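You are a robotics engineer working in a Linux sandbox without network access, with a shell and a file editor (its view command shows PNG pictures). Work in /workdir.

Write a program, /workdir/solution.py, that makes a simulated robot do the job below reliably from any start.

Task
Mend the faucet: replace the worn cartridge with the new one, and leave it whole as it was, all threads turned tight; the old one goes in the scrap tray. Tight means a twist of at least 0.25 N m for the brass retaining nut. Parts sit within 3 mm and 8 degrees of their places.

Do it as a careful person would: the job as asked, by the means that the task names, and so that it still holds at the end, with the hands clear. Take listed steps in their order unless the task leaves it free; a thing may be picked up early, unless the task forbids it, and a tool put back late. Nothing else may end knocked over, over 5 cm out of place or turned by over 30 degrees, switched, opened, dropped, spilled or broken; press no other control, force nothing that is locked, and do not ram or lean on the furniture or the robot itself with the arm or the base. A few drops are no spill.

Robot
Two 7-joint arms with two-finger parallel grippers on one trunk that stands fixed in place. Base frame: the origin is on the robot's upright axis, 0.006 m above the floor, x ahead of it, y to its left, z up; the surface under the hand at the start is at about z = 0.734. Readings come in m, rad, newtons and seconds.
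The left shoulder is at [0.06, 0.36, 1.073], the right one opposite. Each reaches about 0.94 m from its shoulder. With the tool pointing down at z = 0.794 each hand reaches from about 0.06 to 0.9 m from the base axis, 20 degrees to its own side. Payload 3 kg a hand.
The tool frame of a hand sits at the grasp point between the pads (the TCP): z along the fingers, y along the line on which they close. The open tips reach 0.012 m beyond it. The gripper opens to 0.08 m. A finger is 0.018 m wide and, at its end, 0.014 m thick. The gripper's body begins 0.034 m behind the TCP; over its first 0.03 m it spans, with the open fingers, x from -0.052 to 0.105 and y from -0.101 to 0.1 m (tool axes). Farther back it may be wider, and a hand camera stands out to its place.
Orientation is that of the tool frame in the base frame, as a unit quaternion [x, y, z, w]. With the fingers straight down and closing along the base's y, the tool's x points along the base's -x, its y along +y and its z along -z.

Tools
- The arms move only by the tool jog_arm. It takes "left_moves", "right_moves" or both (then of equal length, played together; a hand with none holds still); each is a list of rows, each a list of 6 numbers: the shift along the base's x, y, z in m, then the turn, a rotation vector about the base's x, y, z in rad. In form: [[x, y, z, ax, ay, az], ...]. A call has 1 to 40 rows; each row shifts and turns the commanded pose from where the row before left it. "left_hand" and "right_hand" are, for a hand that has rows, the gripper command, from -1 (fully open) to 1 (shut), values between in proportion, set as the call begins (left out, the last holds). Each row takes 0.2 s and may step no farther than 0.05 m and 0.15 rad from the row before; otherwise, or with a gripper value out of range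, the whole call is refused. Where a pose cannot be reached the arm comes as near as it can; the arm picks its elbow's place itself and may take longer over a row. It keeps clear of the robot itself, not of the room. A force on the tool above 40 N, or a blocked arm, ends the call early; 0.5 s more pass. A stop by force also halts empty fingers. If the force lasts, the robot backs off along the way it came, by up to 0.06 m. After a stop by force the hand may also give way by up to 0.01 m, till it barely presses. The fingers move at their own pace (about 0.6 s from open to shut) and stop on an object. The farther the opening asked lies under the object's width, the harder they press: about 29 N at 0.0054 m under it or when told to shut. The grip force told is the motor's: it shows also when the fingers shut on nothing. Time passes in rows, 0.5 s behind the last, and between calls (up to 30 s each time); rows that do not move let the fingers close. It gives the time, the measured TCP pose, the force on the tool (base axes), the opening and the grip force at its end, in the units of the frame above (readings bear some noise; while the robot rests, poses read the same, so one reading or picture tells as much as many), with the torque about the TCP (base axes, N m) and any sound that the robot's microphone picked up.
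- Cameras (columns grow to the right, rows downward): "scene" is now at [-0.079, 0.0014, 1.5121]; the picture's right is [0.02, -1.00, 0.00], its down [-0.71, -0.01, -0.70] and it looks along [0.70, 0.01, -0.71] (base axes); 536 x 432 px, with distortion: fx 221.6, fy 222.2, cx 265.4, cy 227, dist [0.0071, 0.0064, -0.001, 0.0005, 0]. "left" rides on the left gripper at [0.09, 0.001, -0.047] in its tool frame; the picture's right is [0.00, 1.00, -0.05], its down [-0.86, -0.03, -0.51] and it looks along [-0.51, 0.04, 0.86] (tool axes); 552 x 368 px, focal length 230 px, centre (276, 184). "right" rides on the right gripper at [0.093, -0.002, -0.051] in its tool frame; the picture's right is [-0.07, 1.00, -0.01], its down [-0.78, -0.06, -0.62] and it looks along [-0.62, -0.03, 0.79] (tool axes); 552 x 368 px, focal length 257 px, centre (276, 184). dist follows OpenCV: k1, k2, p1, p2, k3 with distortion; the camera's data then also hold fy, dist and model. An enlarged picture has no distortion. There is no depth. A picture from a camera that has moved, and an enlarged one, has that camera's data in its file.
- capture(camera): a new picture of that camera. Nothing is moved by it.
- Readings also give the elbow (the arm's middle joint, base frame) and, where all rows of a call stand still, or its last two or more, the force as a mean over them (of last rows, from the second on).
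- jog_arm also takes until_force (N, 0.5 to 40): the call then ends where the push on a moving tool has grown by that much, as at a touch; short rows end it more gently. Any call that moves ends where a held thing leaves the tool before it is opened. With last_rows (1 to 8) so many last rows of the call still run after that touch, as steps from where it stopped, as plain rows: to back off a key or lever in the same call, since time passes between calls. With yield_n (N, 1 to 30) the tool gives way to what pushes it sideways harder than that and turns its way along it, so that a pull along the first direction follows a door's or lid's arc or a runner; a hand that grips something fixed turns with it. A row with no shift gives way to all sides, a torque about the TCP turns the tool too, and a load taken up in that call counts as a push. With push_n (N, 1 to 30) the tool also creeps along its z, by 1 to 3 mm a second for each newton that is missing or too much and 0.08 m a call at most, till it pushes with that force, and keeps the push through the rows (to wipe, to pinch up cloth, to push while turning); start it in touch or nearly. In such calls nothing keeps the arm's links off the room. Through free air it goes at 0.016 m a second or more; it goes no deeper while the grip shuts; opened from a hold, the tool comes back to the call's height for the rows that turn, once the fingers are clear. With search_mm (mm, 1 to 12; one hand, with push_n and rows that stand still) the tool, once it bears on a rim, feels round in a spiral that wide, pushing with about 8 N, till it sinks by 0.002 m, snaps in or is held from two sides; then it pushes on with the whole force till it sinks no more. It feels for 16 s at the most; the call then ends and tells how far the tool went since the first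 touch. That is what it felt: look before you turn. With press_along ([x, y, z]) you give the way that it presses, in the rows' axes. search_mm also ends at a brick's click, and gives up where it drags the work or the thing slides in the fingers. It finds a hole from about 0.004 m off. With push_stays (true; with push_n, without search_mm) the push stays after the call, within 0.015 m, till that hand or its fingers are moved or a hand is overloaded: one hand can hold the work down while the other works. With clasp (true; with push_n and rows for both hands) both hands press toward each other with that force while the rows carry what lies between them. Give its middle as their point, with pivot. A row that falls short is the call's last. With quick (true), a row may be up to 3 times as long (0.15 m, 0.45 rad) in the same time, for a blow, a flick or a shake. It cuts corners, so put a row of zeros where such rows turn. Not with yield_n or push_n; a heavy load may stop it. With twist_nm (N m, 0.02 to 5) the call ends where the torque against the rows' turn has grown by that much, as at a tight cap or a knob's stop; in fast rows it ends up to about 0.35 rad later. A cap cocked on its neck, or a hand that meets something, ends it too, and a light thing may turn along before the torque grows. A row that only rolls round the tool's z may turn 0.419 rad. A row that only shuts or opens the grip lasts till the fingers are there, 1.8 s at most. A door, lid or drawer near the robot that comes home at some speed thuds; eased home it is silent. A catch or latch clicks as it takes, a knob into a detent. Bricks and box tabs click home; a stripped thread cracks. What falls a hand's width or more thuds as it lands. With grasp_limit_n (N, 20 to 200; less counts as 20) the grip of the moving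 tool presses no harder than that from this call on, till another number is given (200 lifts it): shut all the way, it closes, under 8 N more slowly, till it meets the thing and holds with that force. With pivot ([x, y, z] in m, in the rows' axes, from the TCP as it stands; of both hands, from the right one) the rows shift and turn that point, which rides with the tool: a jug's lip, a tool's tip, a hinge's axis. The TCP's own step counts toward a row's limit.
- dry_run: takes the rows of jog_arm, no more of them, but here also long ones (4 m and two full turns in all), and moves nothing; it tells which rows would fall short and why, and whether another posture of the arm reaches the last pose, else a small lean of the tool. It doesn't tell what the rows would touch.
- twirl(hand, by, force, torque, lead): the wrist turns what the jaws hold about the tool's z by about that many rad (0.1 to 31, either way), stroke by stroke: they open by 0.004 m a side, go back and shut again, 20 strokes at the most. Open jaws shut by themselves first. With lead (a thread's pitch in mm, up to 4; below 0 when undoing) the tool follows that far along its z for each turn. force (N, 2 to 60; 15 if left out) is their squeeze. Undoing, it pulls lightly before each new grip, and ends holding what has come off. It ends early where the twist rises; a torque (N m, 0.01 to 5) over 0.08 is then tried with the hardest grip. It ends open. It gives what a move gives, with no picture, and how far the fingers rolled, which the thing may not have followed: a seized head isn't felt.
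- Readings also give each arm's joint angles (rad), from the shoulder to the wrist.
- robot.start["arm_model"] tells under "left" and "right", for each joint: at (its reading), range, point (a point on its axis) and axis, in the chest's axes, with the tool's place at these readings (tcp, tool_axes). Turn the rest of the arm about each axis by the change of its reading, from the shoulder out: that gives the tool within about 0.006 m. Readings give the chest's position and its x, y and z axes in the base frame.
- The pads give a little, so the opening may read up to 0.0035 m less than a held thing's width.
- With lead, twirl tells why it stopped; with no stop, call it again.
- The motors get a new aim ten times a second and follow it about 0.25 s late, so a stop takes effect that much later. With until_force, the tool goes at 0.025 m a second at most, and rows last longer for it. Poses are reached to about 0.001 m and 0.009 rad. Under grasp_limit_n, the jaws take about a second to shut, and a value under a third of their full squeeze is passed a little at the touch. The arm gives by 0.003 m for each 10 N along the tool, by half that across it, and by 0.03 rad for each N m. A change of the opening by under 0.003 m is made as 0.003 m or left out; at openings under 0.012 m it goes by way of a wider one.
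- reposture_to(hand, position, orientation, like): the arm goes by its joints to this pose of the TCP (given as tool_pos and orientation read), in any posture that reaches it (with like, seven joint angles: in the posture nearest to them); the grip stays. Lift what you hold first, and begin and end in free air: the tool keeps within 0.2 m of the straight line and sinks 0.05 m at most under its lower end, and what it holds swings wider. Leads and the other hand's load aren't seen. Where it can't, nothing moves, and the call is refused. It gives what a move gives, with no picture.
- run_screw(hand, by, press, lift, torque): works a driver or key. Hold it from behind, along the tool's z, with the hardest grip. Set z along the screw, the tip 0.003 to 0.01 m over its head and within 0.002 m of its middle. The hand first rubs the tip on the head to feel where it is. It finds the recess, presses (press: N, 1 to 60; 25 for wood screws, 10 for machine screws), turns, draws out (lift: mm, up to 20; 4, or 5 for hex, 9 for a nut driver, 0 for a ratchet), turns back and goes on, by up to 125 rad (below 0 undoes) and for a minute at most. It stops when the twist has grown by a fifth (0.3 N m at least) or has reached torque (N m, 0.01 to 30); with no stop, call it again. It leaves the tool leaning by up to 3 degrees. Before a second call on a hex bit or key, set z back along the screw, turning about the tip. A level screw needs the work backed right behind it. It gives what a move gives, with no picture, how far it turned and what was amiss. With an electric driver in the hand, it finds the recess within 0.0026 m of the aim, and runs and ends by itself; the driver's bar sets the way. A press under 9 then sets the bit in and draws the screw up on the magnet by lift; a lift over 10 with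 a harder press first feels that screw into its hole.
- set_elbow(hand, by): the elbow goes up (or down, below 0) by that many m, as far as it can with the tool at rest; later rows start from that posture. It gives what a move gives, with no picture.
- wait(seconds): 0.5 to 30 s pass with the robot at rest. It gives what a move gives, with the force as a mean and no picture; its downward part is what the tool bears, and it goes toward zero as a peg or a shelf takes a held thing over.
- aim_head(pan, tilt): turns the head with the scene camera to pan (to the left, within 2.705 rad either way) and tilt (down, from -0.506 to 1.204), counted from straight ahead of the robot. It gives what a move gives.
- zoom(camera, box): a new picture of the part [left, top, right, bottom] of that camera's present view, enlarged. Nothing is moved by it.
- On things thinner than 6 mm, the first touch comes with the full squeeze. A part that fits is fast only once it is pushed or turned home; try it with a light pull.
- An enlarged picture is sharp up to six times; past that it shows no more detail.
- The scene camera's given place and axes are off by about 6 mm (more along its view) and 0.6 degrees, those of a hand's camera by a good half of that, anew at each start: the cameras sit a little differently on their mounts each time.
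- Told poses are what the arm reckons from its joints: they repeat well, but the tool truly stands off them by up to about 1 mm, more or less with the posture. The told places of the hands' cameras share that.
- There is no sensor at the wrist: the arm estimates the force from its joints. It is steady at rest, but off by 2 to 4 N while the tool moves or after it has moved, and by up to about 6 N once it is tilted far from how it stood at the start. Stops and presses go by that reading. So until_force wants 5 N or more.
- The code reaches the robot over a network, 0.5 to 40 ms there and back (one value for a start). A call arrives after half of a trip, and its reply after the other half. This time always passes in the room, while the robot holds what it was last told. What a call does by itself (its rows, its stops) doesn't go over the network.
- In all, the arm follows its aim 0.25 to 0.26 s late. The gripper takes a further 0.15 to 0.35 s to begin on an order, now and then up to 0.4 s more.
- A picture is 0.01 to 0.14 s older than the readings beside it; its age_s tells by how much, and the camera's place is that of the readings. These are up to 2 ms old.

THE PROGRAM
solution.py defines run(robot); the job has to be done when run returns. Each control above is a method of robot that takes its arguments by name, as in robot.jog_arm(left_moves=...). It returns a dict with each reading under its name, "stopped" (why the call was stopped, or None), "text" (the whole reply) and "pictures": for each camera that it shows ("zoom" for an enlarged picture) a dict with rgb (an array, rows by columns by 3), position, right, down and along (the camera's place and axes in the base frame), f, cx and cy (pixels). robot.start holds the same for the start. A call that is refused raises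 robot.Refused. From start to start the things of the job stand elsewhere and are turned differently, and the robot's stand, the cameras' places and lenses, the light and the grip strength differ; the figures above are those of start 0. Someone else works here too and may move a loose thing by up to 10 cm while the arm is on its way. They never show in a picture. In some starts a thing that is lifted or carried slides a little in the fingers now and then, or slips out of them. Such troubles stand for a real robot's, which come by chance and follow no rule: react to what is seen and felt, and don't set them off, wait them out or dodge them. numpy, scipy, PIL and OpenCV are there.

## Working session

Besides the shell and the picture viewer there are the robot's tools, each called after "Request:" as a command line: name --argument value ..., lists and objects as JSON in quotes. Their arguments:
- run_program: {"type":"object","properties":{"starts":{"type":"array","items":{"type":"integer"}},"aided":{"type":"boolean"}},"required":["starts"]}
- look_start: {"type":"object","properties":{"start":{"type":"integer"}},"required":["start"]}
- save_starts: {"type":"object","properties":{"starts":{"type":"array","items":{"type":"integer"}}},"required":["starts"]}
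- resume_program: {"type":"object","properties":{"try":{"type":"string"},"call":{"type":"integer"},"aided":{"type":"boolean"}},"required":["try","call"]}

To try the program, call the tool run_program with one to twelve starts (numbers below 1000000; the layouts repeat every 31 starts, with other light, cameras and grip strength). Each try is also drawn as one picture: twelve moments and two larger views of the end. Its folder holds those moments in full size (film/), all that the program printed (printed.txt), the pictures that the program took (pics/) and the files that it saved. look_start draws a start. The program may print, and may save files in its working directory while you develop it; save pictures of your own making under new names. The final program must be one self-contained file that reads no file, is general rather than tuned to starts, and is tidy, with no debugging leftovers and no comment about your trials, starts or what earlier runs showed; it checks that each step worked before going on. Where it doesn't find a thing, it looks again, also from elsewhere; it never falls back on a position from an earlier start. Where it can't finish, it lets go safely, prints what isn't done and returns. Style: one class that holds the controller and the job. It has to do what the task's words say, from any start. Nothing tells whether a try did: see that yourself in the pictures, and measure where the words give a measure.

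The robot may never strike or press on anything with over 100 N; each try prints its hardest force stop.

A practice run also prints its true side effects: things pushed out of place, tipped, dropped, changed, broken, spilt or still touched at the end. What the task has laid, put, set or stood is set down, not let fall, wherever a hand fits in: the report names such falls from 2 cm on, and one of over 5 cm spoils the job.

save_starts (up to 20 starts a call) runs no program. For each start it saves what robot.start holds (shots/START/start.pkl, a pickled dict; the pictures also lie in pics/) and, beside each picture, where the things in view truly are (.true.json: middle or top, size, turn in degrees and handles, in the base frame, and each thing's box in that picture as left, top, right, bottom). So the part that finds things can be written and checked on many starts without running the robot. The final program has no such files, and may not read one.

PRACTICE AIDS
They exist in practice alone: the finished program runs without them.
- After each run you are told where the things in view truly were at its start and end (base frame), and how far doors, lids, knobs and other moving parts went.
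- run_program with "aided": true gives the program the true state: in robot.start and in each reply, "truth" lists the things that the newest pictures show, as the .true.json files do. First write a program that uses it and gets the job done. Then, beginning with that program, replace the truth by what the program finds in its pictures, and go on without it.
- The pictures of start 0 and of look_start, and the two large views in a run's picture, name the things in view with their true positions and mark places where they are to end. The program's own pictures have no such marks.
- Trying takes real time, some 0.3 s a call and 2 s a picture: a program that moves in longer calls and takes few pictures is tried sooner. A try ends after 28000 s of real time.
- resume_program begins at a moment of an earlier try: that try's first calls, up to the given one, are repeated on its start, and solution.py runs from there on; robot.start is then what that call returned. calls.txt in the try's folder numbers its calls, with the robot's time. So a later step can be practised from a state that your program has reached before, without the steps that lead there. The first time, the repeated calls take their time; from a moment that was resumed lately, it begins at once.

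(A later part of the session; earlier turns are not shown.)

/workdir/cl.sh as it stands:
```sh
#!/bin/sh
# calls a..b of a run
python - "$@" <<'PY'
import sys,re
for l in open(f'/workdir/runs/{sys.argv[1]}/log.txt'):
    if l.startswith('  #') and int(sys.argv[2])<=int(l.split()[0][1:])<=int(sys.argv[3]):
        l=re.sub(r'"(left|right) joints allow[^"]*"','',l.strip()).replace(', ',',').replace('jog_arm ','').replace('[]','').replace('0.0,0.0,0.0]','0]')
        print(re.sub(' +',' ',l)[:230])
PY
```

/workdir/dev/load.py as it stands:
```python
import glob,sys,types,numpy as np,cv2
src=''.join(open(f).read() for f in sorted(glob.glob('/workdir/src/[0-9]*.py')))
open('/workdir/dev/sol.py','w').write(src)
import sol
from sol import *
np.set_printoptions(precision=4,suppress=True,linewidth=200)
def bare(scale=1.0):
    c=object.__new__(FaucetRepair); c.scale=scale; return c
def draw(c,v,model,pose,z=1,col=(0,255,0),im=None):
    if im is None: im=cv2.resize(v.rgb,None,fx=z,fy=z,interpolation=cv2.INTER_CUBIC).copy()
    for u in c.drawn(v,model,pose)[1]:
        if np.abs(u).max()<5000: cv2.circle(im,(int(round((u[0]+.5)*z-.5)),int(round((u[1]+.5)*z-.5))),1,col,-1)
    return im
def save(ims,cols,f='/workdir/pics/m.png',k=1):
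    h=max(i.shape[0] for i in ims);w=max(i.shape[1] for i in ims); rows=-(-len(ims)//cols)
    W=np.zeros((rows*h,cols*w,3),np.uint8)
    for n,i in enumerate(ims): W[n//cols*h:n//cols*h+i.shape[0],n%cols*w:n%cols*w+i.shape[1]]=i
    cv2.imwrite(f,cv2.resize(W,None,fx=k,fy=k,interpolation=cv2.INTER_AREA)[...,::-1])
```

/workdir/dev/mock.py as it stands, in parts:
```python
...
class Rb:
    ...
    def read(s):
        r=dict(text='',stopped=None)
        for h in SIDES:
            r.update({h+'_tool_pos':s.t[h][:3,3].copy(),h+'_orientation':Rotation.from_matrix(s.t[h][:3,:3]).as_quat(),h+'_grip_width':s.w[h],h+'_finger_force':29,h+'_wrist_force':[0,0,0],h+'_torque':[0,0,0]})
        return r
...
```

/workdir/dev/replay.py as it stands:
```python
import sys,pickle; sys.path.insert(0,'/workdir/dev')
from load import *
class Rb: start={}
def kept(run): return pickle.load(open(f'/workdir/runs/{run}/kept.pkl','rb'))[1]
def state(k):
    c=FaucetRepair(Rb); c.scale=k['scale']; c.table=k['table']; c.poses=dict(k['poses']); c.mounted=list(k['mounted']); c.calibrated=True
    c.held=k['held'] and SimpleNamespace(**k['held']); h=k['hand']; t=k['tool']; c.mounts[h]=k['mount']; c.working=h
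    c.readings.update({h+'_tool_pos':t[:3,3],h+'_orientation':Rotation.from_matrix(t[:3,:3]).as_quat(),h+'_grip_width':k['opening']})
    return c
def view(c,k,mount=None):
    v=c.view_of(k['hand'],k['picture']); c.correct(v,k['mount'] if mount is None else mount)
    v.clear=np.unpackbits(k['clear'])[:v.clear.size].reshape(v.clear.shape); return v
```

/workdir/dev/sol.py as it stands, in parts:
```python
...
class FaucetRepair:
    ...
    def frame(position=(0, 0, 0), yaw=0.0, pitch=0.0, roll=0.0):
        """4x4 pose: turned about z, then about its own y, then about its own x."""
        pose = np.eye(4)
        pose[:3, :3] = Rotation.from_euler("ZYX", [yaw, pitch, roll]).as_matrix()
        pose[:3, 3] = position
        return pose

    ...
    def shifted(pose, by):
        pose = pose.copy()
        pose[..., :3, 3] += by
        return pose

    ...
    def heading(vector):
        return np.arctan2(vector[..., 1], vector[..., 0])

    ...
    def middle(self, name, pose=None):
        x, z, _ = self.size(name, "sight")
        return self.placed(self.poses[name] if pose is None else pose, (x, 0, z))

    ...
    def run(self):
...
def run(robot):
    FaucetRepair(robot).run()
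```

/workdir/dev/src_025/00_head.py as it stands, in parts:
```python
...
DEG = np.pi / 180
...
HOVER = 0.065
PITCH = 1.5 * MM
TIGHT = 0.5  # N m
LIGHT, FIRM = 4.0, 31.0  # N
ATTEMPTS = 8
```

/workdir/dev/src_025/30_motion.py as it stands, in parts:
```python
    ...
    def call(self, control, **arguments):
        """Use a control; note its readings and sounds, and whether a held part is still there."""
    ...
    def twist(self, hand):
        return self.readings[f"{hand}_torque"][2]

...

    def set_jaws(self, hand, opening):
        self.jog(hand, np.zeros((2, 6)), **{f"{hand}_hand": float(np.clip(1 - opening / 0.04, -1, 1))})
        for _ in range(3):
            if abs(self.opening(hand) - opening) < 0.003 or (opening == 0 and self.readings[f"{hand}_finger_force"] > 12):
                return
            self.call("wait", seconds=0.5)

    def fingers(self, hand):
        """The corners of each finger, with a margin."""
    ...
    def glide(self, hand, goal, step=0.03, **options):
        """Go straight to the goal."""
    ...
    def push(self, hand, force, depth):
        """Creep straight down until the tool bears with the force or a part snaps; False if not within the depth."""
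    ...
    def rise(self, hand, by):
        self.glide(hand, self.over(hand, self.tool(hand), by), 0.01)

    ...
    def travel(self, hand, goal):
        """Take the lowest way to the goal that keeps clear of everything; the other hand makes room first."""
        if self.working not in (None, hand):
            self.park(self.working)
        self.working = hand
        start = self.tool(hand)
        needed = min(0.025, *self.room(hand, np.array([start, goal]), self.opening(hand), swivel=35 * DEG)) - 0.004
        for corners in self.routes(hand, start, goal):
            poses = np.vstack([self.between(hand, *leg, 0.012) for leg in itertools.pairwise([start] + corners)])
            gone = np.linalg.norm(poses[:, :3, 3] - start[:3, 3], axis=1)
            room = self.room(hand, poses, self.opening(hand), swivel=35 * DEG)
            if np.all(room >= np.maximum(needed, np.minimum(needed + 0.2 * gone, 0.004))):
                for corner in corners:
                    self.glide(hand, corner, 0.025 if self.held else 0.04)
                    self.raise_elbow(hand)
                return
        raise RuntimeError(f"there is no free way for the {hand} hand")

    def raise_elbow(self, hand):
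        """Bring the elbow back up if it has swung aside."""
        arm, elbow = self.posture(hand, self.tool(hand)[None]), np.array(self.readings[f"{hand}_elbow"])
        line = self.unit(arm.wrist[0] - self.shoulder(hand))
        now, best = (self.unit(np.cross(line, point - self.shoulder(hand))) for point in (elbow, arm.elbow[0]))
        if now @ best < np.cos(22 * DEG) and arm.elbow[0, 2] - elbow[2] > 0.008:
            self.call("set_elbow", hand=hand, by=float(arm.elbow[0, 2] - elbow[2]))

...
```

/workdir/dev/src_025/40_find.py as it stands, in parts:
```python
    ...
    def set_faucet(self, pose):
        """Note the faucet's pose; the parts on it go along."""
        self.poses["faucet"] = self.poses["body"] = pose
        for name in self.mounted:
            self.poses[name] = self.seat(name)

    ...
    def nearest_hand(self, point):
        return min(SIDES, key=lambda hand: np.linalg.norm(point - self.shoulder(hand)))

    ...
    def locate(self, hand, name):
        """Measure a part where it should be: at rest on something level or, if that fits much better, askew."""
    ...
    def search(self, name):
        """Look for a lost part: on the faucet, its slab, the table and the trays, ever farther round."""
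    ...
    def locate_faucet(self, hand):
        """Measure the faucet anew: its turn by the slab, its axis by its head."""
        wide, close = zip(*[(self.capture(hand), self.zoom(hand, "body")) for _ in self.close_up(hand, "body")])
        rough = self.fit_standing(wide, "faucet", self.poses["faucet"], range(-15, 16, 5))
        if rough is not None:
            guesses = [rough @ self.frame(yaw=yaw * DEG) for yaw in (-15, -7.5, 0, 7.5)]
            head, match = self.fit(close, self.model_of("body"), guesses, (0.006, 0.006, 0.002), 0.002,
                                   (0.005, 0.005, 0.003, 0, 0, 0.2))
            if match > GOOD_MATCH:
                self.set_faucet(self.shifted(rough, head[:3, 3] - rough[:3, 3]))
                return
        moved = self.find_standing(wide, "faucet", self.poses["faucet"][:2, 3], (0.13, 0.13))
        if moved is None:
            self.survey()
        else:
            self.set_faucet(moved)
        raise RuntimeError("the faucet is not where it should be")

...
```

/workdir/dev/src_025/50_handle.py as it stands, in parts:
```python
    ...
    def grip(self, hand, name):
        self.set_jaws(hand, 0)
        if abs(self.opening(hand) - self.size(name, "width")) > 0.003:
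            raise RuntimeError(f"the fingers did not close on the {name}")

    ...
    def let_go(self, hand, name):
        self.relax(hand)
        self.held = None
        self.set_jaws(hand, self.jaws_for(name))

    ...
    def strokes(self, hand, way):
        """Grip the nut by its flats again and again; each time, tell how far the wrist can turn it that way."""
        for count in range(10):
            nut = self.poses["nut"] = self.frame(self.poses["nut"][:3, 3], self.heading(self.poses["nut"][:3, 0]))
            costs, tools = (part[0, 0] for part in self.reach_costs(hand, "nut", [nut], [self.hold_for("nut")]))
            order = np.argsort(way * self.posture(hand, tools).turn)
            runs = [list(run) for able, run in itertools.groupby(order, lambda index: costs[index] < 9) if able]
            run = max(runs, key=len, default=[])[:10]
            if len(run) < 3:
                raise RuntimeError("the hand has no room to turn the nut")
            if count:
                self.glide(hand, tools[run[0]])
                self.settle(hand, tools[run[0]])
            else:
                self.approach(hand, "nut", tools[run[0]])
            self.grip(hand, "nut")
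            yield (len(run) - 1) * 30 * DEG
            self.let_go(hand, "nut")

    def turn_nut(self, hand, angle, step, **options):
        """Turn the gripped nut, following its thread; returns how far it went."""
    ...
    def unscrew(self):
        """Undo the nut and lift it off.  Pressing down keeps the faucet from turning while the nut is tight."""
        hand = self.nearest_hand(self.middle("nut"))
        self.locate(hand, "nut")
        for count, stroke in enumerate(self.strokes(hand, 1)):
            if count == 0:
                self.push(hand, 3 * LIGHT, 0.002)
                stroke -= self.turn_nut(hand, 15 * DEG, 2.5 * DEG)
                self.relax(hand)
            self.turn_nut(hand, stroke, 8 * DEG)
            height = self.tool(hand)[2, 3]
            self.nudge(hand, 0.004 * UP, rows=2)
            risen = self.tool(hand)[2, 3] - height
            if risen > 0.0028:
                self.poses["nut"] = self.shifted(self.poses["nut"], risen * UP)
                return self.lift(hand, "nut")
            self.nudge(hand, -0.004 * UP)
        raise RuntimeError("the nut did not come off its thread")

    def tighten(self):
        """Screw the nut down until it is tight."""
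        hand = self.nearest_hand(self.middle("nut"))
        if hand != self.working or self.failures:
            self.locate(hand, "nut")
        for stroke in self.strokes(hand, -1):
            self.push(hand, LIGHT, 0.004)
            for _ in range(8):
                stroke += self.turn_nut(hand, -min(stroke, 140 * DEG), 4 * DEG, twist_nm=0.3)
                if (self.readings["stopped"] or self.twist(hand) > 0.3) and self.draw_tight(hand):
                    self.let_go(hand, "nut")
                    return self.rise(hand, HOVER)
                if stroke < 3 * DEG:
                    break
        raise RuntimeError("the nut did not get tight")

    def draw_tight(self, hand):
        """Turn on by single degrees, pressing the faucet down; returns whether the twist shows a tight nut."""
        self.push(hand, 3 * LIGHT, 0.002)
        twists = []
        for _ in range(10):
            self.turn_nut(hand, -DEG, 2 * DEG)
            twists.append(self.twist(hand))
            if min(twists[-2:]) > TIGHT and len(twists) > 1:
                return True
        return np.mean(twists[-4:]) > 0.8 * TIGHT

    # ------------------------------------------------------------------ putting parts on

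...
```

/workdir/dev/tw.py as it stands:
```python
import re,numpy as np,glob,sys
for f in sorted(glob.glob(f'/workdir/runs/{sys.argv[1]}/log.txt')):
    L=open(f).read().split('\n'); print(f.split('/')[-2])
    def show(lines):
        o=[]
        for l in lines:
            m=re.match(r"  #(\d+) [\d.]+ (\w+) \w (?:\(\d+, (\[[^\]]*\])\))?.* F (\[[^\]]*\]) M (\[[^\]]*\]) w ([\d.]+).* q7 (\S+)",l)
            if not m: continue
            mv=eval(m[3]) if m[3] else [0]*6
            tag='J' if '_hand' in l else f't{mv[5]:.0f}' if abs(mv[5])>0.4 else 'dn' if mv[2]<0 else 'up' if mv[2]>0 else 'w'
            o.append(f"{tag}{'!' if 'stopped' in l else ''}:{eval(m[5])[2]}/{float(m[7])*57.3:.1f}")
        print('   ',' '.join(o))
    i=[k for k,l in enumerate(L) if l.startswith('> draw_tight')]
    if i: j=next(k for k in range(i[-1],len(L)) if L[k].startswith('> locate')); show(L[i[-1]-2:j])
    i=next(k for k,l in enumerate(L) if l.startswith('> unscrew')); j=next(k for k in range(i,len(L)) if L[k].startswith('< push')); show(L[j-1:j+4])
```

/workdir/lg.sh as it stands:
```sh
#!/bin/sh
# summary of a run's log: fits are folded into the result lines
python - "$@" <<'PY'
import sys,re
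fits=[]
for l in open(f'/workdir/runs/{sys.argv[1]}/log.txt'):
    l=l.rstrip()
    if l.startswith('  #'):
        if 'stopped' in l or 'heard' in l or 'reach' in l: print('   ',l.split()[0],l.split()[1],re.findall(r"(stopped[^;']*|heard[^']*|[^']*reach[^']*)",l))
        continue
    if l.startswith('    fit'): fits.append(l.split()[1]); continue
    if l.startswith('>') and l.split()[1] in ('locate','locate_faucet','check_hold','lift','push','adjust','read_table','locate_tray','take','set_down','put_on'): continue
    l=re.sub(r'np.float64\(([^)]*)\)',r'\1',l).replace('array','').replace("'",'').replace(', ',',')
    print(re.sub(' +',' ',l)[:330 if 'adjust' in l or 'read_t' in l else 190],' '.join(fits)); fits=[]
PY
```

```bash
cd /workdir && python - <<'E'
def sub(p,a,b):
    s=open(p).read(); assert s.count(a)==1,(p,a,s.count(a)); open(p,'w').write(s.replace(a,b))
sub('src/30_motion.py','''                    self.raise_elbow(hand)
                return
''','''                    self.raise_elbow(hand)
                self.rest()
                return
''')
sub('src/30_motion.py','''            self.call("wait", seconds=0.5)

''','''            self.rest()

''')
sub('src/30_motion.py','''    def set_jaws(self''','''    def rest(self):
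        """Let arm and fingers come to a standstill."""
        self.call("wait", seconds=0.5)

    def set_jaws(self''')
sub('src/50_handle.py','''                self.glide(hand, tools[run[0]])
''','''                self.glide(hand, tools[run[0]])
                self.rest()
''')
p='src/50_handle.py'; s=open(p).read()
a=s.index('    def tighten(self):'); b=s.index('    # ------------------------------------------------------------------ putting parts on')
s=s[:a]+'''    def tighten(self):
        """Screw the nut down until it is tight.  Pressing down keeps the faucet from turning along."""
        hand = self.nearest_hand(self.middle("nut"))
        if hand != self.working or self.failures:
            self.locate(hand, "nut")
        for stroke in self.strokes(hand, -1):
            for _ in range(8):
                self.push(hand, STEADYING, 0.004)
                stroke += self.turn_nut(hand, -min(stroke, 140 * DEG), 4 * DEG, twist_nm=0.35)
                if self.readings["stopped"] or self.twist(hand) > 0.35:
                    if self.draw_tight(hand) > TIGHT:
                        return self.rise(hand, HOVER)
                    self.grip(hand, "nut")
                elif stroke < 3 * DEG:
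                    break
        raise RuntimeError("the nut did not get tight")

    def draw_tight(self, hand):
        """Turn on by single degrees and let go; returns the twist that the nut took, as its drop on letting go."""
        self.push(hand, STEADYING, 0.002)
        twists = [0.0]
        while len(twists) < 10 and min(twists[-2:]) < TIGHT + 0.1:
            self.turn_nut(hand, -DEG, 2 * DEG)
            twists.append(self.twist(hand))
        self.let_go(hand, "nut")
        return twists[-1] - self.twist(hand)

'''+s[b:]
s=s.replace('self.push(hand, 3 * LIGHT, 0.002)','self.push(hand, STEADYING, 0.002)')
open(p,'w').write(s)
sub('src/00_head.py','''TIGHT = 0.5  # N m
LIGHT, FIRM = 4.0, 31.0  # N''','''TIGHT = 0.4  # N m: the 0.25 asked for, and a margin for the reading
LIGHT, STEADYING, FIRM = 4.0, 12.0, 31.0  # N''')
sub('src/40_find.py','''self.set_faucet(self.shifted(rough, head[:3, 3] - rough[:3, 3]))''','''self.set_faucet(self.frame((*head[:2, 3], (head[2, 3] + self.table) / 2), self.heading(rough[:3, 0])))''')
E
cat > dev/ed.py <<'E'
def sub(p,a,b):
    p='/workdir/src/'+p; s=open(p).read(); assert s.count(a)==1,(p,a,s.count(a)); open(p,'w').write(s.replace(a,b))
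def method(p,name,new):
    """replace a whole method"""
    import re
    p='/workdir/src/'+p; s=open(p).read(); a=s.index(f'    def {name}(')
    m=re.search(r'\n\n+(?=    (def |@|# ---)|def )',s[a:]); b=a+m.start()+1 if m else len(s)
    open(p,'w').write(s[:a]+new.strip('\n')+'\n'+s[b:])
E
cat > sm.sh <<'E'
#!/bin/sh
# one-glance summary of all starts of a run
cd /workdir; for d in $(ls -d runs/$1_start* | sort -t t -k3 -n); do r=$(basename $d); echo "== $r $(grep -v '^$' $d/printed.txt | sed 's/Trouble: the//; s/The faucet is mended./OK/' | tr '\n' ' ' | cut -c1-400)"
./lg.sh $r | awk '/^> (install|take_off|scrap)/{w=$2 $3} /it sank|felt for|gave up|drags/{print "   search_mm", w, $1} /left the tool/{print "   SLIP", w, $1,$3,$4,$5,$6} /press_home/{print "   press_home", w} /^< search/{print "  ", substr($0,1,170)} /above 40|blocked|force on the tool|crack|thud/{print "  ", w, substr($0,1,120)}'; done
E
chmod +x sm.sh; ./sm.sh 025; ./mk.sh dev
```

```text
== 025_start1  nut slipped out of the fingers.  worn cartridge is not where it should be.  nut does not go onto the faucet. OK 
   SLIP take_off[nut] #159 ['stopped in row 9
   < search (nut,[675.1,-112.4,845.0] ypr [17.5,14.0,0.0],([0.677,-0.111,0.86],-24.0,16,[0.837,0.884])) cpu 4.9 0.24 0.5
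   search_mm install[nut] #324
   search_mm install[lever] #491
== 025_start2 OK 
== 025_start3 OK 
   search_mm install[nut] #284
   search_mm install[dome] #399
== 025_start5  new cartridge does not sit in its place. OK 
   search_mm install[new #222
== 025_start7 OK 
   search_mm install[nut] #281
   search_mm install[dome] #371
== 025_start9  nut slipped out of the fingers. OK 
   SLIP take_off[nut] #146 ['stopped in row 4
   < search (nut,[630.0,-7.7,843.9] ypr [-151.2,0.0,0.0],([0.631,-0.008,0.861],-20.0,0,[0.845,0.878])) cpu 4.9 0.23 0.54
   search_mm install[nut] #291
== 025_start10 OK 
   search_mm install[nut] #294
== 025_start11 OK 
1410 solution.py
```

Request:
run_program --starts '[32,35,37,39,43,44,45,46,1,38,34,42]' --aided true

```text
start 32: the program ran to its end; ended at 811 s after 557 calls; force stops 0; side effects: none; picture: runs/026_start32/film.png
truly, at the start (base frame, m): kitchen faucet middle [0.681, -0.136, 0.798], turned 69.0 degrees; new cartridge middle [0.797, 0.096, 0.782], turned -90.0 degrees; dome cover middle [0.673, -0.112, 0.854], turned 69.0 degrees; faucet lever middle [0.68, -0.144, 0.892], turned 69.0 degrees; scrap tray top [0.683, -0.355, 0.746], turned 86.0 degrees; faucet leaflet middle [0.461, -0.099, 0.875], turned 73.0 degrees; white parts tray middle [0.806, 0.113, 0.751], turned 88.0 degrees; scrap tray middle [0.683, -0.355, 0.759], turned 86.0 degrees
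truly, at the end (base frame, m): kitchen faucet middle [0.681, -0.136, 0.798], turned 69.0 degrees; new cartridge middle [0.674, -0.111, 0.861], turned -108.0 degrees; dome cover middle [0.673, -0.111, 0.854], turned 87.0 degrees; faucet lever middle [0.681, -0.144, 0.892], turned 69.0 degrees; worn cartridge middle [0.682, -0.356, 0.782], turned 71.0 degrees; scrap tray top [0.683, -0.355, 0.746], turned 86.0 degrees

start 35: the program ran to its end; ended at 800 s after 572 calls; force stops 0; side effects: none; picture: runs/026_start35/film.png
truly, at the start (base frame, m): kitchen faucet middle [0.571, 0.029, 0.804], turned -104.0 degrees; new cartridge middle [0.594, -0.246, 0.788], turned -55.0 degrees; dome cover middle [0.582, 0.005, 0.862], turned -104.0 degrees; faucet lever middle [0.57, 0.037, 0.901], turned -104.0 degrees; scrap tray top [0.602, 0.269, 0.751], turned -56.0 degrees; scrap tray middle [0.602, 0.269, 0.765], turned -56.0 degrees; white parts tray middle [0.575, -0.229, 0.756], turned -66.0 degrees; red bumper box middle [0.41, -0.329, 0.759], turned -80.0 degrees
truly, at the end (base frame, m): kitchen faucet middle [0.571, 0.028, 0.804], turned -104.0 degrees; new cartridge middle [0.582, 0.005, 0.868], turned -36.0 degrees; brass retaining nut middle [0.582, 0.005, 0.859], turned -24.0 degrees; dome cover middle [0.582, 0.005, 0.862], turned -56.0 degrees; faucet lever middle [0.571, 0.037, 0.901], turned -105.0 degrees; worn cartridge middle [0.602, 0.269, 0.788], turned -72.0 degrees; scrap tray top [0.602, 0.269, 0.751], turned -56.0 degrees

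start 37: the program ran to its end; ended at 940 s after 705 calls; force stops 0; side effects: none; picture: runs/026_start37/film.png
truly, at the start (base frame, m): kitchen faucet middle [0.549, 0.062, 0.802], turned -83.0 degrees; new cartridge middle [0.664, -0.23, 0.785], turned -3.0 degrees; dome cover middle [0.569, 0.043, 0.862], turned -83.0 degrees; faucet lever middle [0.546, 0.07, 0.903], turned -83.0 degrees; worn cartridge middle [0.569, 0.043, 0.87], turned -83.0 degrees; scrap tray top [0.642, 0.288, 0.747], turned -80.0 degrees; red bumper box middle [0.41, -0.345, 0.755], turned -53.0 degrees; white parts tray middle [0.665, -0.205, 0.752], turned -95.0 degrees; scrap tray middle [0.642, 0.288, 0.761], turned -80.0 degrees
truly, at the end (base frame, m): kitchen faucet middle [0.55, 0.062, 0.802], turned -83.0 degrees; new cartridge middle [0.569, 0.043, 0.87], turned 7.0 degrees; brass retaining nut middle [0.569, 0.043, 0.86], turned -3.0 degrees; dome cover middle [0.569, 0.043, 0.862], turned -100.0 degrees; faucet lever middle [0.546, 0.07, 0.903], turned -83.0 degrees; worn cartridge middle [0.643, 0.288, 0.786], turned -52.0 degrees; scrap tray top [0.642, 0.288, 0.747], turned -80.0 degrees; red bumper box middle [0.41, -0.345, 0.755], turned -53.0 degrees

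start 39: the program ran to its end; ended at 774 s after 559 calls; force stops 0; side effects: none; picture: runs/026_start39/film.png
truly, at the start (base frame, m): kitchen faucet middle [0.661, -0.077, 0.789], turned -100.0 degrees; new cartridge middle [0.581, -0.273, 0.773], turned -45.0 degrees; dome cover middle [0.674, -0.1, 0.848], turned -100.0 degrees; faucet lever middle [0.66, -0.068, 0.887], turned -100.0 degrees; scrap tray top [0.592, 0.22, 0.736], turned -84.0 degrees; scrap tray middle [0.592, 0.22, 0.748], turned -84.0 degrees; white parts tray middle [0.593, -0.273, 0.74], turned -88.0 degrees; red bumper box middle [0.403, -0.419, 0.744], turned -81.0 degrees
truly, at the end (base frame, m): kitchen faucet middle [0.662, -0.076, 0.789], turned -100.0 degrees; new cartridge middle [0.675, -0.099, 0.855], turned -47.0 degrees; dome cover middle [0.675, -0.1, 0.848], turned -109.0 degrees; faucet lever middle [0.66, -0.068, 0.887], turned -99.0 degrees; worn cartridge middle [0.575, 0.196, 0.773], turned -70.0 degrees; scrap tray top [0.592, 0.22, 0.736], turned -84.0 degrees; red bumper box middle [0.403, -0.419, 0.744], turned -81.0 degrees

start 43: the program ran to its end; ended at 847 s after 579 calls; force stops 0; side effects: none; picture: runs/026_start43/film.png
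truly, at the start (base frame, m): kitchen faucet middle [0.737, -0.18, 0.803], turned 57.0 degrees; new cartridge middle [0.781, 0.076, 0.787], turned -17.0 degrees; dome cover middle [0.734, -0.153, 0.862], turned 57.0 degrees; faucet lever middle [0.734, -0.188, 0.901], turned 57.0 degrees; scrap tray top [0.697, -0.406, 0.75], turned 92.0 degrees; faucet leaflet middle [0.452, -0.125, 0.878], turned 70.0 degrees; scrap tray middle [0.697, -0.406, 0.764], turned 92.0 degrees
truly, at the end (base frame, m): kitchen faucet middle [0.736, -0.18, 0.803], turned 57.0 degrees; new cartridge middle [0.734, -0.153, 0.869], turned 14.0 degrees; brass retaining nut middle [0.733, -0.153, 0.859], turned 137.0 degrees; dome cover middle [0.733, -0.153, 0.862], turned 29.0 degrees; faucet lever middle [0.734, -0.188, 0.901], turned 57.0 degrees; worn cartridge middle [0.697, -0.408, 0.787], turned 27.0 degrees; scrap tray top [0.697, -0.406, 0.75], turned 92.0 degrees

start 44: the program ran to its end; ended at 1351 s after 805 calls; force stops 0; side effects: none; picture: runs/026_start44/film.png
truly, at the start (base frame, m): kitchen faucet middle [0.729, 0.0, 0.808], turned 111.0 degrees; new cartridge middle [0.745, 0.3, 0.791], turned 4.0 degrees; dome cover middle [0.705, 0.013, 0.869], turned 111.0 degrees; faucet lever middle [0.735, -0.007, 0.91], turned 111.0 degrees; scrap tray top [0.792, -0.213, 0.753], turned 93.0 degrees; scrap tray middle [0.792, -0.213, 0.766], turned 93.0 degrees; faucet leaflet middle [0.448, 0.009, 0.882], turned 80.0 degrees
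truly, at the end (base frame, m): kitchen faucet middle [0.729, 0.0, 0.808], turned 111.0 degrees; new cartridge middle [0.706, 0.014, 0.876], turned -6.0 degrees; dome cover middle [0.705, 0.014, 0.869], turned 104.0 degrees; faucet lever middle [0.735, -0.007, 0.91], turned 111.0 degrees; worn cartridge middle [0.792, -0.214, 0.792], turned 81.0 degrees; scrap tray top [0.792, -0.213, 0.753], turned 93.0 degrees

start 45: the program ran to its end; ended at 532 s after 295 calls; force stops 0; side effects: fc old was dropped, not set down; picture: runs/026_start45/film.png
truly, at the start (base frame, m): kitchen faucet middle [0.553, -0.021, 0.799], turned -59.0 degrees; new cartridge middle [0.701, -0.202, 0.783], turned 27.0 degrees; dome cover middle [0.578, -0.029, 0.858], turned -59.0 degrees; faucet lever middle [0.547, -0.015, 0.898], turned -59.0 degrees; scrap tray top [0.622, 0.245, 0.746], turned -75.0 degrees; scrap tray middle [0.622, 0.245, 0.759], turned -75.0 degrees; red bumper box middle [0.541, -0.424, 0.754], turned -62.0 degrees; white parts tray middle [0.699, -0.179, 0.751], turned -98.0 degrees
truly, at the end (base frame, m): kitchen faucet middle [0.553, -0.021, 0.799], turned -59.0 degrees; new cartridge middle [0.701, -0.202, 0.783], turned 27.0 degrees; brass retaining nut middle [0.76, -0.056, 0.758], turned -45.0 degrees; dome cover middle [0.704, 0.056, 0.762], turned -89.0 degrees; faucet lever middle [0.534, -0.249, 0.755], turned -94.0 degrees; worn cartridge middle [0.458, 0.13, 0.76], turned -121.0 degrees; scrap tray top [0.622, 0.245, 0.746], turned -75.0 degrees; red bumper box middle [0.541, -0.424, 0.754], turned -62.0 degrees

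start 46: the program ran to its end; ended at 855 s after 628 calls; force stops 0; side effects: none; picture: runs/026_start46/film.png
truly, at the start (base frame, m): kitchen faucet middle [0.754, 0.172, 0.787], turned 120.0 degrees; new cartridge middle [0.773, 0.39, 0.771], turned 3.0 degrees; dome cover middle [0.73, 0.182, 0.845], turned 120.0 degrees; faucet lever middle [0.76, 0.166, 0.883], turned 120.0 degrees; scrap tray top [0.882, -0.109, 0.735], turned 89.0 degrees; faucet leaflet middle [0.503, 0.101, 0.864], turned 97.0 degrees
truly, at the end (base frame, m): kitchen faucet middle [0.754, 0.172, 0.787], turned 120.0 degrees; new cartridge middle [0.73, 0.181, 0.851], turned -21.0 degrees; dome cover middle [0.73, 0.181, 0.845], turned 125.0 degrees; faucet lever middle [0.76, 0.166, 0.883], turned 119.0 degrees; worn cartridge middle [0.86, -0.145, 0.772], turned 120.0 degrees; scrap tray top [0.882, -0.109, 0.735], turned 89.0 degrees

start 1: the program ran to its end; ended at 822 s after 569 calls; force stops 0; side effects: none; picture: runs/026_start1/film.png
truly, at the start (base frame, m): kitchen faucet middle [0.681, -0.136, 0.798], turned 69.0 degrees; new cartridge middle [0.797, 0.096, 0.782], turned -90.0 degrees; dome cover middle [0.673, -0.112, 0.854], turned 69.0 degrees; faucet lever middle [0.68, -0.144, 0.892], turned 69.0 degrees; scrap tray top [0.683, -0.355, 0.746], turned 86.0 degrees; faucet leaflet middle [0.461, -0.099, 0.875], turned 73.0 degrees; white parts tray middle [0.806, 0.113, 0.751], turned 88.0 degrees
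truly, at the end (base frame, m): kitchen faucet middle [0.681, -0.135, 0.798], turned 69.0 degrees; new cartridge middle [0.673, -0.111, 0.861], turned -108.0 degrees; dome cover middle [0.673, -0.111, 0.854], turned 86.0 degrees; faucet lever middle [0.68, -0.144, 0.892], turned 69.0 degrees; worn cartridge middle [0.682, -0.355, 0.782], turned 71.0 degrees; scrap tray top [0.683, -0.355, 0.746], turned 86.0 degrees

start 38: the program ran to its end; ended at 859 s after 584 calls; force stops 0; side effects: none; picture: runs/026_start38/film.png
truly, at the start (base frame, m): kitchen faucet middle [0.775, 0.021, 0.804], turned 95.0 degrees; new cartridge middle [0.839, 0.237, 0.788], turned 115.0 degrees; dome cover middle [0.757, 0.04, 0.86], turned 95.0 degrees; faucet lever middle [0.778, 0.013, 0.898], turned 95.0 degrees; scrap tray top [0.842, -0.259, 0.752], turned 102.0 degrees; faucet leaflet middle [0.516, 0.015, 0.881], turned 96.0 degrees; scrap tray middle [0.842, -0.259, 0.765], turned 102.0 degrees; white parts tray middle [0.826, 0.26, 0.757], turned 74.0 degrees
truly, at the end (base frame, m): kitchen faucet middle [0.774, 0.021, 0.804], turned 95.0 degrees; new cartridge middle [0.757, 0.039, 0.867], turned 123.0 degrees; dome cover middle [0.757, 0.039, 0.86], turned 104.0 degrees; faucet lever middle [0.778, 0.013, 0.898], turned 95.0 degrees; worn cartridge middle [0.84, -0.259, 0.788], turned 94.0 degrees; scrap tray top [0.842, -0.259, 0.752], turned 102.0 degrees

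start 34: the program ran to its end; ended at 845 s after 611 calls; force stops 0; side effects: none; picture: runs/026_start34/film.png
truly, at the start (base frame, m): kitchen faucet middle [0.701, -0.02, 0.791], turned -125.0 degrees; new cartridge middle [0.601, -0.248, 0.777], turned -49.0 degrees; dome cover middle [0.703, -0.045, 0.846], turned -125.0 degrees; faucet lever middle [0.703, -0.012, 0.882], turned -125.0 degrees; scrap tray top [0.615, 0.222, 0.742], turned -107.0 degrees; scrap tray middle [0.615, 0.222, 0.756], turned -107.0 degrees; white parts tray middle [0.578, -0.235, 0.747], turned -107.0 degrees; red bumper box middle [0.429, -0.361, 0.751], turned -81.0 degrees
truly, at the end (base frame, m): kitchen faucet middle [0.701, -0.02, 0.791], turned -125.0 degrees; new cartridge middle [0.703, -0.045, 0.852], turned -48.0 degrees; dome cover middle [0.703, -0.045, 0.846], turned -124.0 degrees; faucet lever middle [0.703, -0.012, 0.882], turned -124.0 degrees; worn cartridge middle [0.587, 0.196, 0.777], turned -96.0 degrees; scrap tray top [0.615, 0.222, 0.742], turned -107.0 degrees; red bumper box middle [0.429, -0.361, 0.751], turned -81.0 degrees

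start 42: the program ran to its end; ended at 782 s after 558 calls; force stops 0; side effects: none; picture: runs/026_start42/film.png
truly, at the start (base frame, m): kitchen faucet middle [0.797, 0.142, 0.792], turned 95.0 degrees; new cartridge middle [0.753, 0.393, 0.775], turned 26.0 degrees; dome cover middle [0.778, 0.161, 0.85], turned 95.0 degrees; faucet lever middle [0.8, 0.134, 0.889], turned 95.0 degrees; scrap tray top [0.847, -0.089, 0.739], turned 113.0 degrees; faucet leaflet middle [0.535, 0.121, 0.867], turned 96.0 degrees; white parts tray middle [0.769, 0.381, 0.743], turned 84.0 degrees
truly, at the end (base frame, m): kitchen faucet middle [0.796, 0.142, 0.792], turned 95.0 degrees; new cartridge middle [0.778, 0.16, 0.857], turned 7.0 degrees; dome cover middle [0.778, 0.161, 0.85], turned 110.0 degrees; faucet lever middle [0.798, 0.133, 0.889], turned 93.0 degrees; worn cartridge middle [0.81, -0.07, 0.776], turned 94.0 degrees; scrap tray top [0.847, -0.089, 0.739], turned 113.0 degrees
```

```bash
cd /workdir
./sm.sh 026; ./lg.sh 026_start45 | sed -n '/scrap \[worn/,$p' | head -40 | cut -c1-190
```

```text
== 026_start1 OK 
   search_mm install[nut] #354
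   search_mm install[dome] #499
== 026_start32 OK 
== 026_start34  right hand was stopped: stopped in row 12 (right hand): the force on the tool changed by as much as was asked; the commanded pose now lies on the row's line, as far along as the tool got.  nut is not where it should be. OK 
   install[nut]     #340 479.7 ['stopped in row 12 (right hand): the force on the tool changed by as much as was asked']
   install[nut] !! Trouble: the right hand was stopped: stopped in row 12 (right hand): the force on the tool changed by as much as was 
   < search (nut,[562.6,-116.4,738.6] ypr [-2.8,0.0,0.0],([0.562,-0.116,0.753],-76.0,0,[0.738,0.769])) cpu 4.0 0.73
== 026_start35  fingers did not close on the dome.  dome is not where it should be. OK 
   search_mm install[nut] #333
   < search (dome,[427.7,-58.5,747.5] ypr [0.0,0.0,0.0],([0.428,-0.058,0.767],-138.0,0,[0.747,0.787])) cpu 3.7 0.67
== 026_start37 OK 
== 026_start38 OK 
   search_mm install[nut] #360
== 026_start39 OK 
   search_mm install[nut] #357
== 026_start42 OK 
   search_mm install[nut] #346
== 026_start43 OK 
== 026_start44 Trouble: faucet, leaflet, scrap tray and new cartridge were not all found. Trouble: faucet, leaflet, scrap tray and new cartridge were not all found. Trouble: faucet, leaflet, scrap tray and new cartridge were not all found.  new cartridge slipped out of the fingers. OK 
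   SLIP install[new #446 ['stopped in row 5
   < search (new cartridge,[745.0,304.2,753.6] ypr [-0.0,0.0,0.0],([0.747,0.304,0.791],0.0,0,[0.753,0.83])) cpu 2.9 0.58
   search_mm install[nut] #552
== 026_start45  worn cartridge slipped out of the fingers.  worn cartridge was not found.  worn cartridge was not found.  worn cartridge was not found.  worn cartridge was not found.  worn cartridge was not found.  worn cartridge was not found.  worn cartridge was not found. Not done: scrap the worn cartridge, fit the new cartridge, fit the nut, fit the dome, fit the lever. 
   SLIP scrap[worn #201 ['heard: thud', 'stopped in
   scrap[worn     #201 327.7 ['heard: thud', 'stopped in row 6 (left hand): the held thing left the tool']
   < search (worn cartridge,[489.5,110.2,760.2] ypr [149.3,90.0,0.0],([0.458,0.13,0.76],-121.0,90,[0.742,0.778])) cpu 5.6 0.34
== 026_start46 OK 
   search_mm install[nut] #369
> scrap [worn cartridge] 299.6 
< locate (worn cartridge,[578.0,-29.5,828.5] ypr [-0.0,0.0,0.0],over seat,0.5,0.2,([0.578,-0.029,0.865],-59.0,0,[0.828,0.902])) cpu 0.4 0.49 0.49
< lift (worn cartridge,[0.3,0.1,-66.0] ypr [90.2,0.1,-0.2],0.0099,0.0101) cpu 0.0 
    #201 327.7 ['heard: thud', 'stopped in row 6 (left hand): the held thing left the tool']
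!! Trouble: the worn cartridge slipped out of the fingers. 
> recover [] 327.7 
> scrap [worn cartridge] 329.6 
> search [worn cartridge] 329.6 
< search (worn cartridge,[489.5,110.2,760.2] ypr [149.3,90.0,0.0],([0.458,0.13,0.76],-121.0,90,[0.742,0.778])) cpu 5.6 0.34
> search [worn cartridge] 334.7 
!! Trouble: the worn cartridge was not found. 0.17 0.15
> recover [] 355.4 
> scrap [worn cartridge] 355.4 
> search [worn cartridge] 355.4 
!! Trouble: the worn cartridge was not found. 0.19 0.19
> recover [] 382.9 
> scrap [worn cartridge] 382.9 
> search [worn cartridge] 382.9 
!! Trouble: the worn cartridge was not found. 0.18 0.11
> recover [] 408.7 
> scrap [worn cartridge] 408.7 
> search [worn cartridge] 408.7 
!! Trouble: the worn cartridge was not found. 0.16 0.14
> recover [] 435.0 
> scrap [worn cartridge] 435.0 
> search [worn cartridge] 435.0 
!! Trouble: the worn cartridge was not found. 0.21 0.2
> recover [] 462.9 
> scrap [worn cartridge] 462.9 
> search [worn cartridge] 462.9 
!! Trouble: the worn cartridge was not found. 0.18 0.11
> recover [] 488.9 
> scrap [worn cartridge] 488.9 
> search [worn cartridge] 488.9 
!! Trouble: the worn cartridge was not found. 0.17 0.14
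> recover [] 516.1 
> withdraw [] 516.1 
!! Not done: scrap the worn cartridge,fit the new cartridge,fit the nut,fit the dome,fit the lever. 
cpu 151.889155251 
```

```bash
cd /workdir && ./cl.sh 026_start45 194 204 | cut -c1-130; cat > dev/t8.py <<'E'
from replay import *
K=[k for k in kept('026_start45') if k['n']>201]
ims=[]
for k in K[:6]:
    c=state(k); v=view(c,k); print(k['n'],k['hand'],k['tool'][:3,3],k['truth']['worn cartridge']['centre'])
    ims.append(v.rgb)
save(ims,2)
E
cd dev; python t8.py
```

```text
#194 320.5 l (13,[0.4,1.5,-63.6,0.1,-0.1,0.1]) {'until_force': 11} -> [0.5777,-0.0294,0.8957] F [0.2,0.9,-0.5] M [-0.1,-0.02,-0.04
#195 321.2 l (1,[0.3,-0.1,-1.1,0.1,-0.1,-0.1]) -> [0.5776,-0.0298,0.8946] F [0.6,0.2,0.0] M [-0.09,-0.04,0.0] w 0.0319 0.1 q7 -0.8
#196 321.9 l (1,[0.3,0.2,-0.1,0.0,-0.0,-0.2]) -> [0.5788,-0.0295,0.8946] F [-0.7,-0.5,0.3] M [0.07,-0.16,0.0] w 0.0319 0.1 q7 -0.8
#197 322.6 l (1,[-0.5,-0.0,-0.1,0.0,-0.0,0.0]) -> [0.5782,-0.029,0.8944] F [-0.5,1.1,-0.3] M [-0.11,-0.01,-0.05] w 0.0319 0.0 q7 -
#198 323.3 l (1,[-0.1,-0.3,0.0,-0.2,0.1,0.1]) -> [0.5778,-0.0295,0.8944] F [-0.4,-0.1,-0.3] M [0.01,-0.02,-0.06] w 0.0319 0.0 q7 -
#199 324.6 l (2,[0.0,0.0,0.0,0]) {'left_hand': 1.0} -> [0.5778,-0.0295,0.8945] F [-0.4,-0.2,-0.3] M [0.0,0.0,-0.09] w 0.0099 35.8 
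#200 326.1 l (5,[0.0,0.0,47.2,0]) -> [0.5777,-0.0296,0.941] F [-0.9,0.8,-0.8] M [-0.04,-0.06,0.01] w 0.0099 36.0 q7 -0.864 
#201 327.7 l (8,[-45.7,191.0,20.4,-0.3,0.0,33.5]) -> [0.5439,0.1099,0.9572] F [-0.9,-0.5,-0.1] M [0.05,-0.14,-0.01] w 0.0 27.9 q7 
#202 329.6 l (7,[0.0,0.0,65.0,0]) -> [0.5439,0.1098,1.0219] F [0.3,0.0,-0.3] M [0.03,0.14,-0.07] w 0.0 28.0 q7 -0.667 
#203 331.3 l (6,[-56.1,37.6,-79.5,0.5,0.1,-41.2]) -> [0.4876,0.1476,0.9427] F [0.3,0.3,1.1] M [-0.08,0.03,-0.03] w 0.0 27.8 q7 -1.
#204 332.3 wait l {'seconds': 0.5} -> [0.4875,0.1475,0.9426] F [0.2,0.2,0.9] M [-0.06,0.0,-0.02] w 0.0 28.0 q7 -1.403
205 left [0.4875 0.1475 0.9426] [0.458, 0.13, 0.76]
208 left [0.6126 0.11   0.9423] [0.458, 0.13, 0.76]
211 left [0.4879 0.1479 0.9426] [0.458, 0.13, 0.76]
214 left [0.6123 0.1102 0.9424] [0.458, 0.13, 0.76]
217 left [0.5031 0.1989 1.0623] [0.458, 0.13, 0.76]
220 left [0.6279 0.1613 1.0623] [0.458, 0.13, 0.76]
```

View /workdir/pics/m.png

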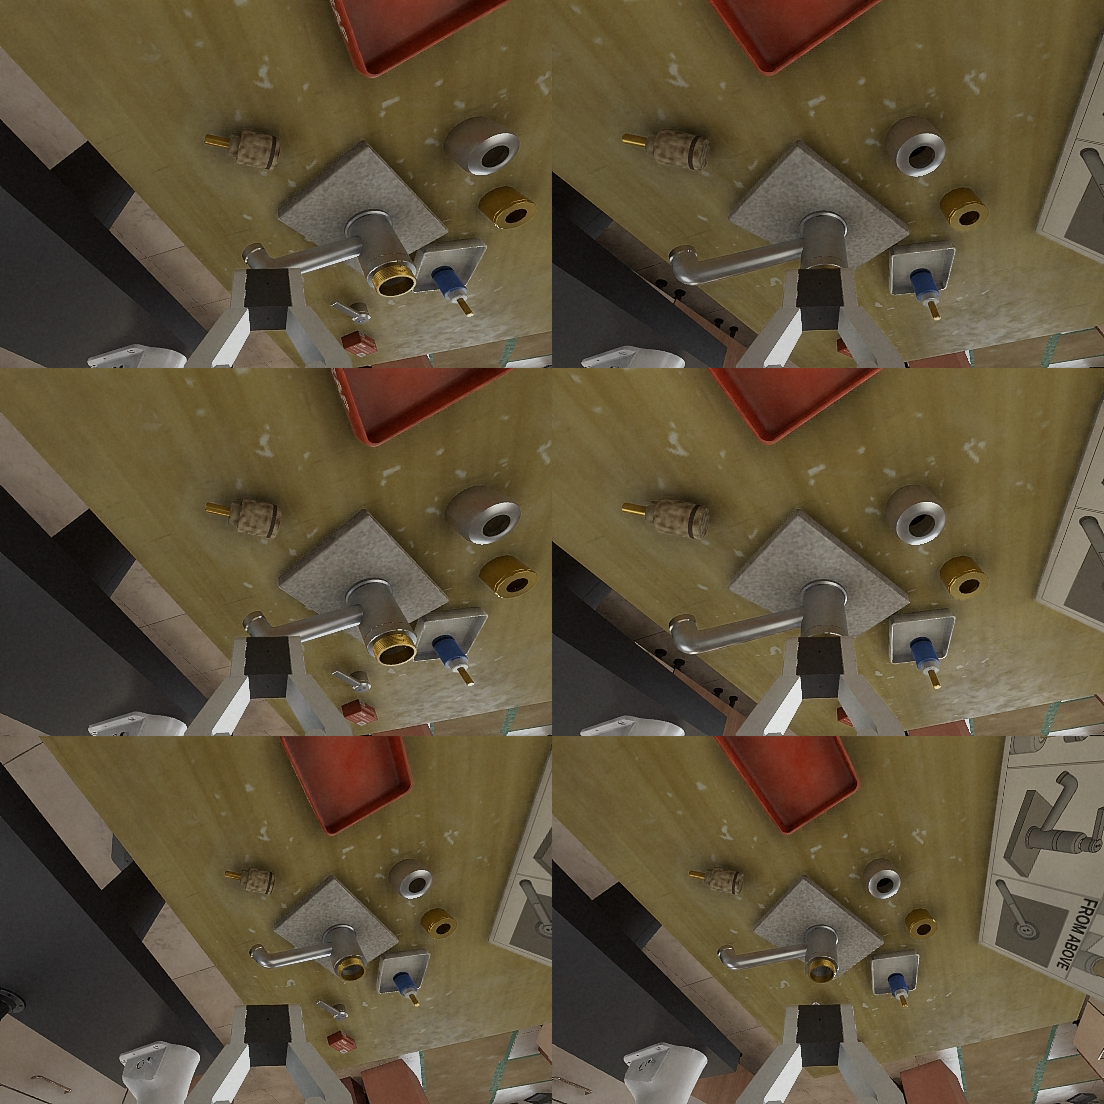

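```bash
cd /workdir && grep -E "^    fit|^< read_table|^!!" runs/026_start44/log.txt | head -24 | cut -c1-260; cat > dev/t8.py <<'E'
from replay import *
K=kept('026_start44')
save([k['picture']['rgb'] for k in K[:4]],2)
E
cd dev; python t8.py
```

```text
    fit 0.44 [703.1, 14.6, 749.3] ypr [-32.0, 0.0, 0.0]
    fit 0.44 [702.7, 14.1, 750.1] ypr [-32.8, 0.0, 0.0]
    fit 0.32 [438.8, -25.4, 750.1] ypr [79.6, 0.0, 0.0]
    fit 0.32 [439.0, -10.9, 750.1] ypr [83.1, 0.0, 0.0]
< read_table (False, {'faucet': '[702.7, 14.1, 750.1] ypr [-32.8, 0.0, 0.0]', 'new cartridge': '[732.0, 304.0, 754.1] ypr [0.0, 0.0, 0.0]'}, None) cpu 5.8
    fit 0.44 [703.4, 14.1, 748.7] ypr [-32.5, 0.0, 0.0]
    fit 0.44 [703.4, 14.3, 747.6] ypr [-33.4, 0.0, 0.0]
    fit 0.47 [445.4, 7.1, 747.6] ypr [82.0, 0.0, 0.0]
    fit 0.52 [444.6, 17.0, 747.6] ypr [79.4, 0.0, 0.0]
< read_table (False, {'faucet': '[703.4, 14.3, 747.6] ypr [-33.4, 0.0, 0.0]', 'leaflet': '[444.6, 17.0, 747.6] ypr [79.4, 0.0, 0.0]', 'new cartridge': '[736.0, 300.0, 751.6] ypr [0.0, 0.0, 0.0]'}, None) cpu 6.7
    fit 0.36 [441.9, -1.0, 747.6] ypr [83.0, 0.0, 0.0]
    fit 0.52 [445.7, 15.8, 747.6] ypr [79.5, 0.0, 0.0]
< read_table (False, {'faucet': '[703.4, 14.3, 747.6] ypr [-33.4, 0.0, 0.0]', 'leaflet': '[445.7, 15.8, 747.6] ypr [79.5, 0.0, 0.0]', 'new cartridge': '[736.0, 308.0, 751.6] ypr [0.0, 0.0, 0.0]'}, None) cpu 13.0
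    fit 0.44 [703.3, 13.6, 748.4] ypr [-32.8, 0.0, 0.0]
    fit 0.44 [703.3, 13.6, 747.4] ypr [-33.7, 0.0, 0.0]
    fit 0.33 [570.1, -114.8, 747.4] ypr [113.3, 0.0, 0.0]
    fit 0.33 [569.9, -113.7, 747.4] ypr [113.4, 0.0, 0.0]
< read_table (False, {'faucet': '[703.3, 13.6, 747.4] ypr [-33.7, 0.0, 0.0]', 'leaflet': '[445.7, 15.8, 747.6] ypr [79.5, 0.0, 0.0]', 'new cartridge': '[736.0, 304.0, 751.4] ypr [0.0, 0.0, 0.0]'}, ('[778.0, -210.0, 766.4] ypr [90.0, 0.0, 0.0]', array([0.06 , 0
    fit 0.3 [438.6, -32.8, 747.4] ypr [82.9, 0.0, 0.0]
    fit 0.31 [439.0, -25.0, 747.4] ypr [82.8, 0.0, 0.0]
< read_table (False, {'faucet': '[703.3, 13.6, 747.4] ypr [-33.7, 0.0, 0.0]', 'leaflet': '[445.7, 15.8, 747.6] ypr [79.5, 0.0, 0.0]', 'new cartridge': '[736.0, 308.0, 751.4] ypr [0.0, 0.0, 0.0]'}, ('[778.0, -210.0, 766.4] ypr [90.0, 0.0, 0.0]', array([0.06 , 0
!! Trouble: faucet, leaflet, scrap tray and new cartridge were not all found.
    fit 0.44 [702.7, 14.5, 750.0] ypr [-32.2, 0.0, 0.0]
    fit 0.44 [702.0, 14.7, 750.5] ypr [-32.6, 0.0, 0.0]
```

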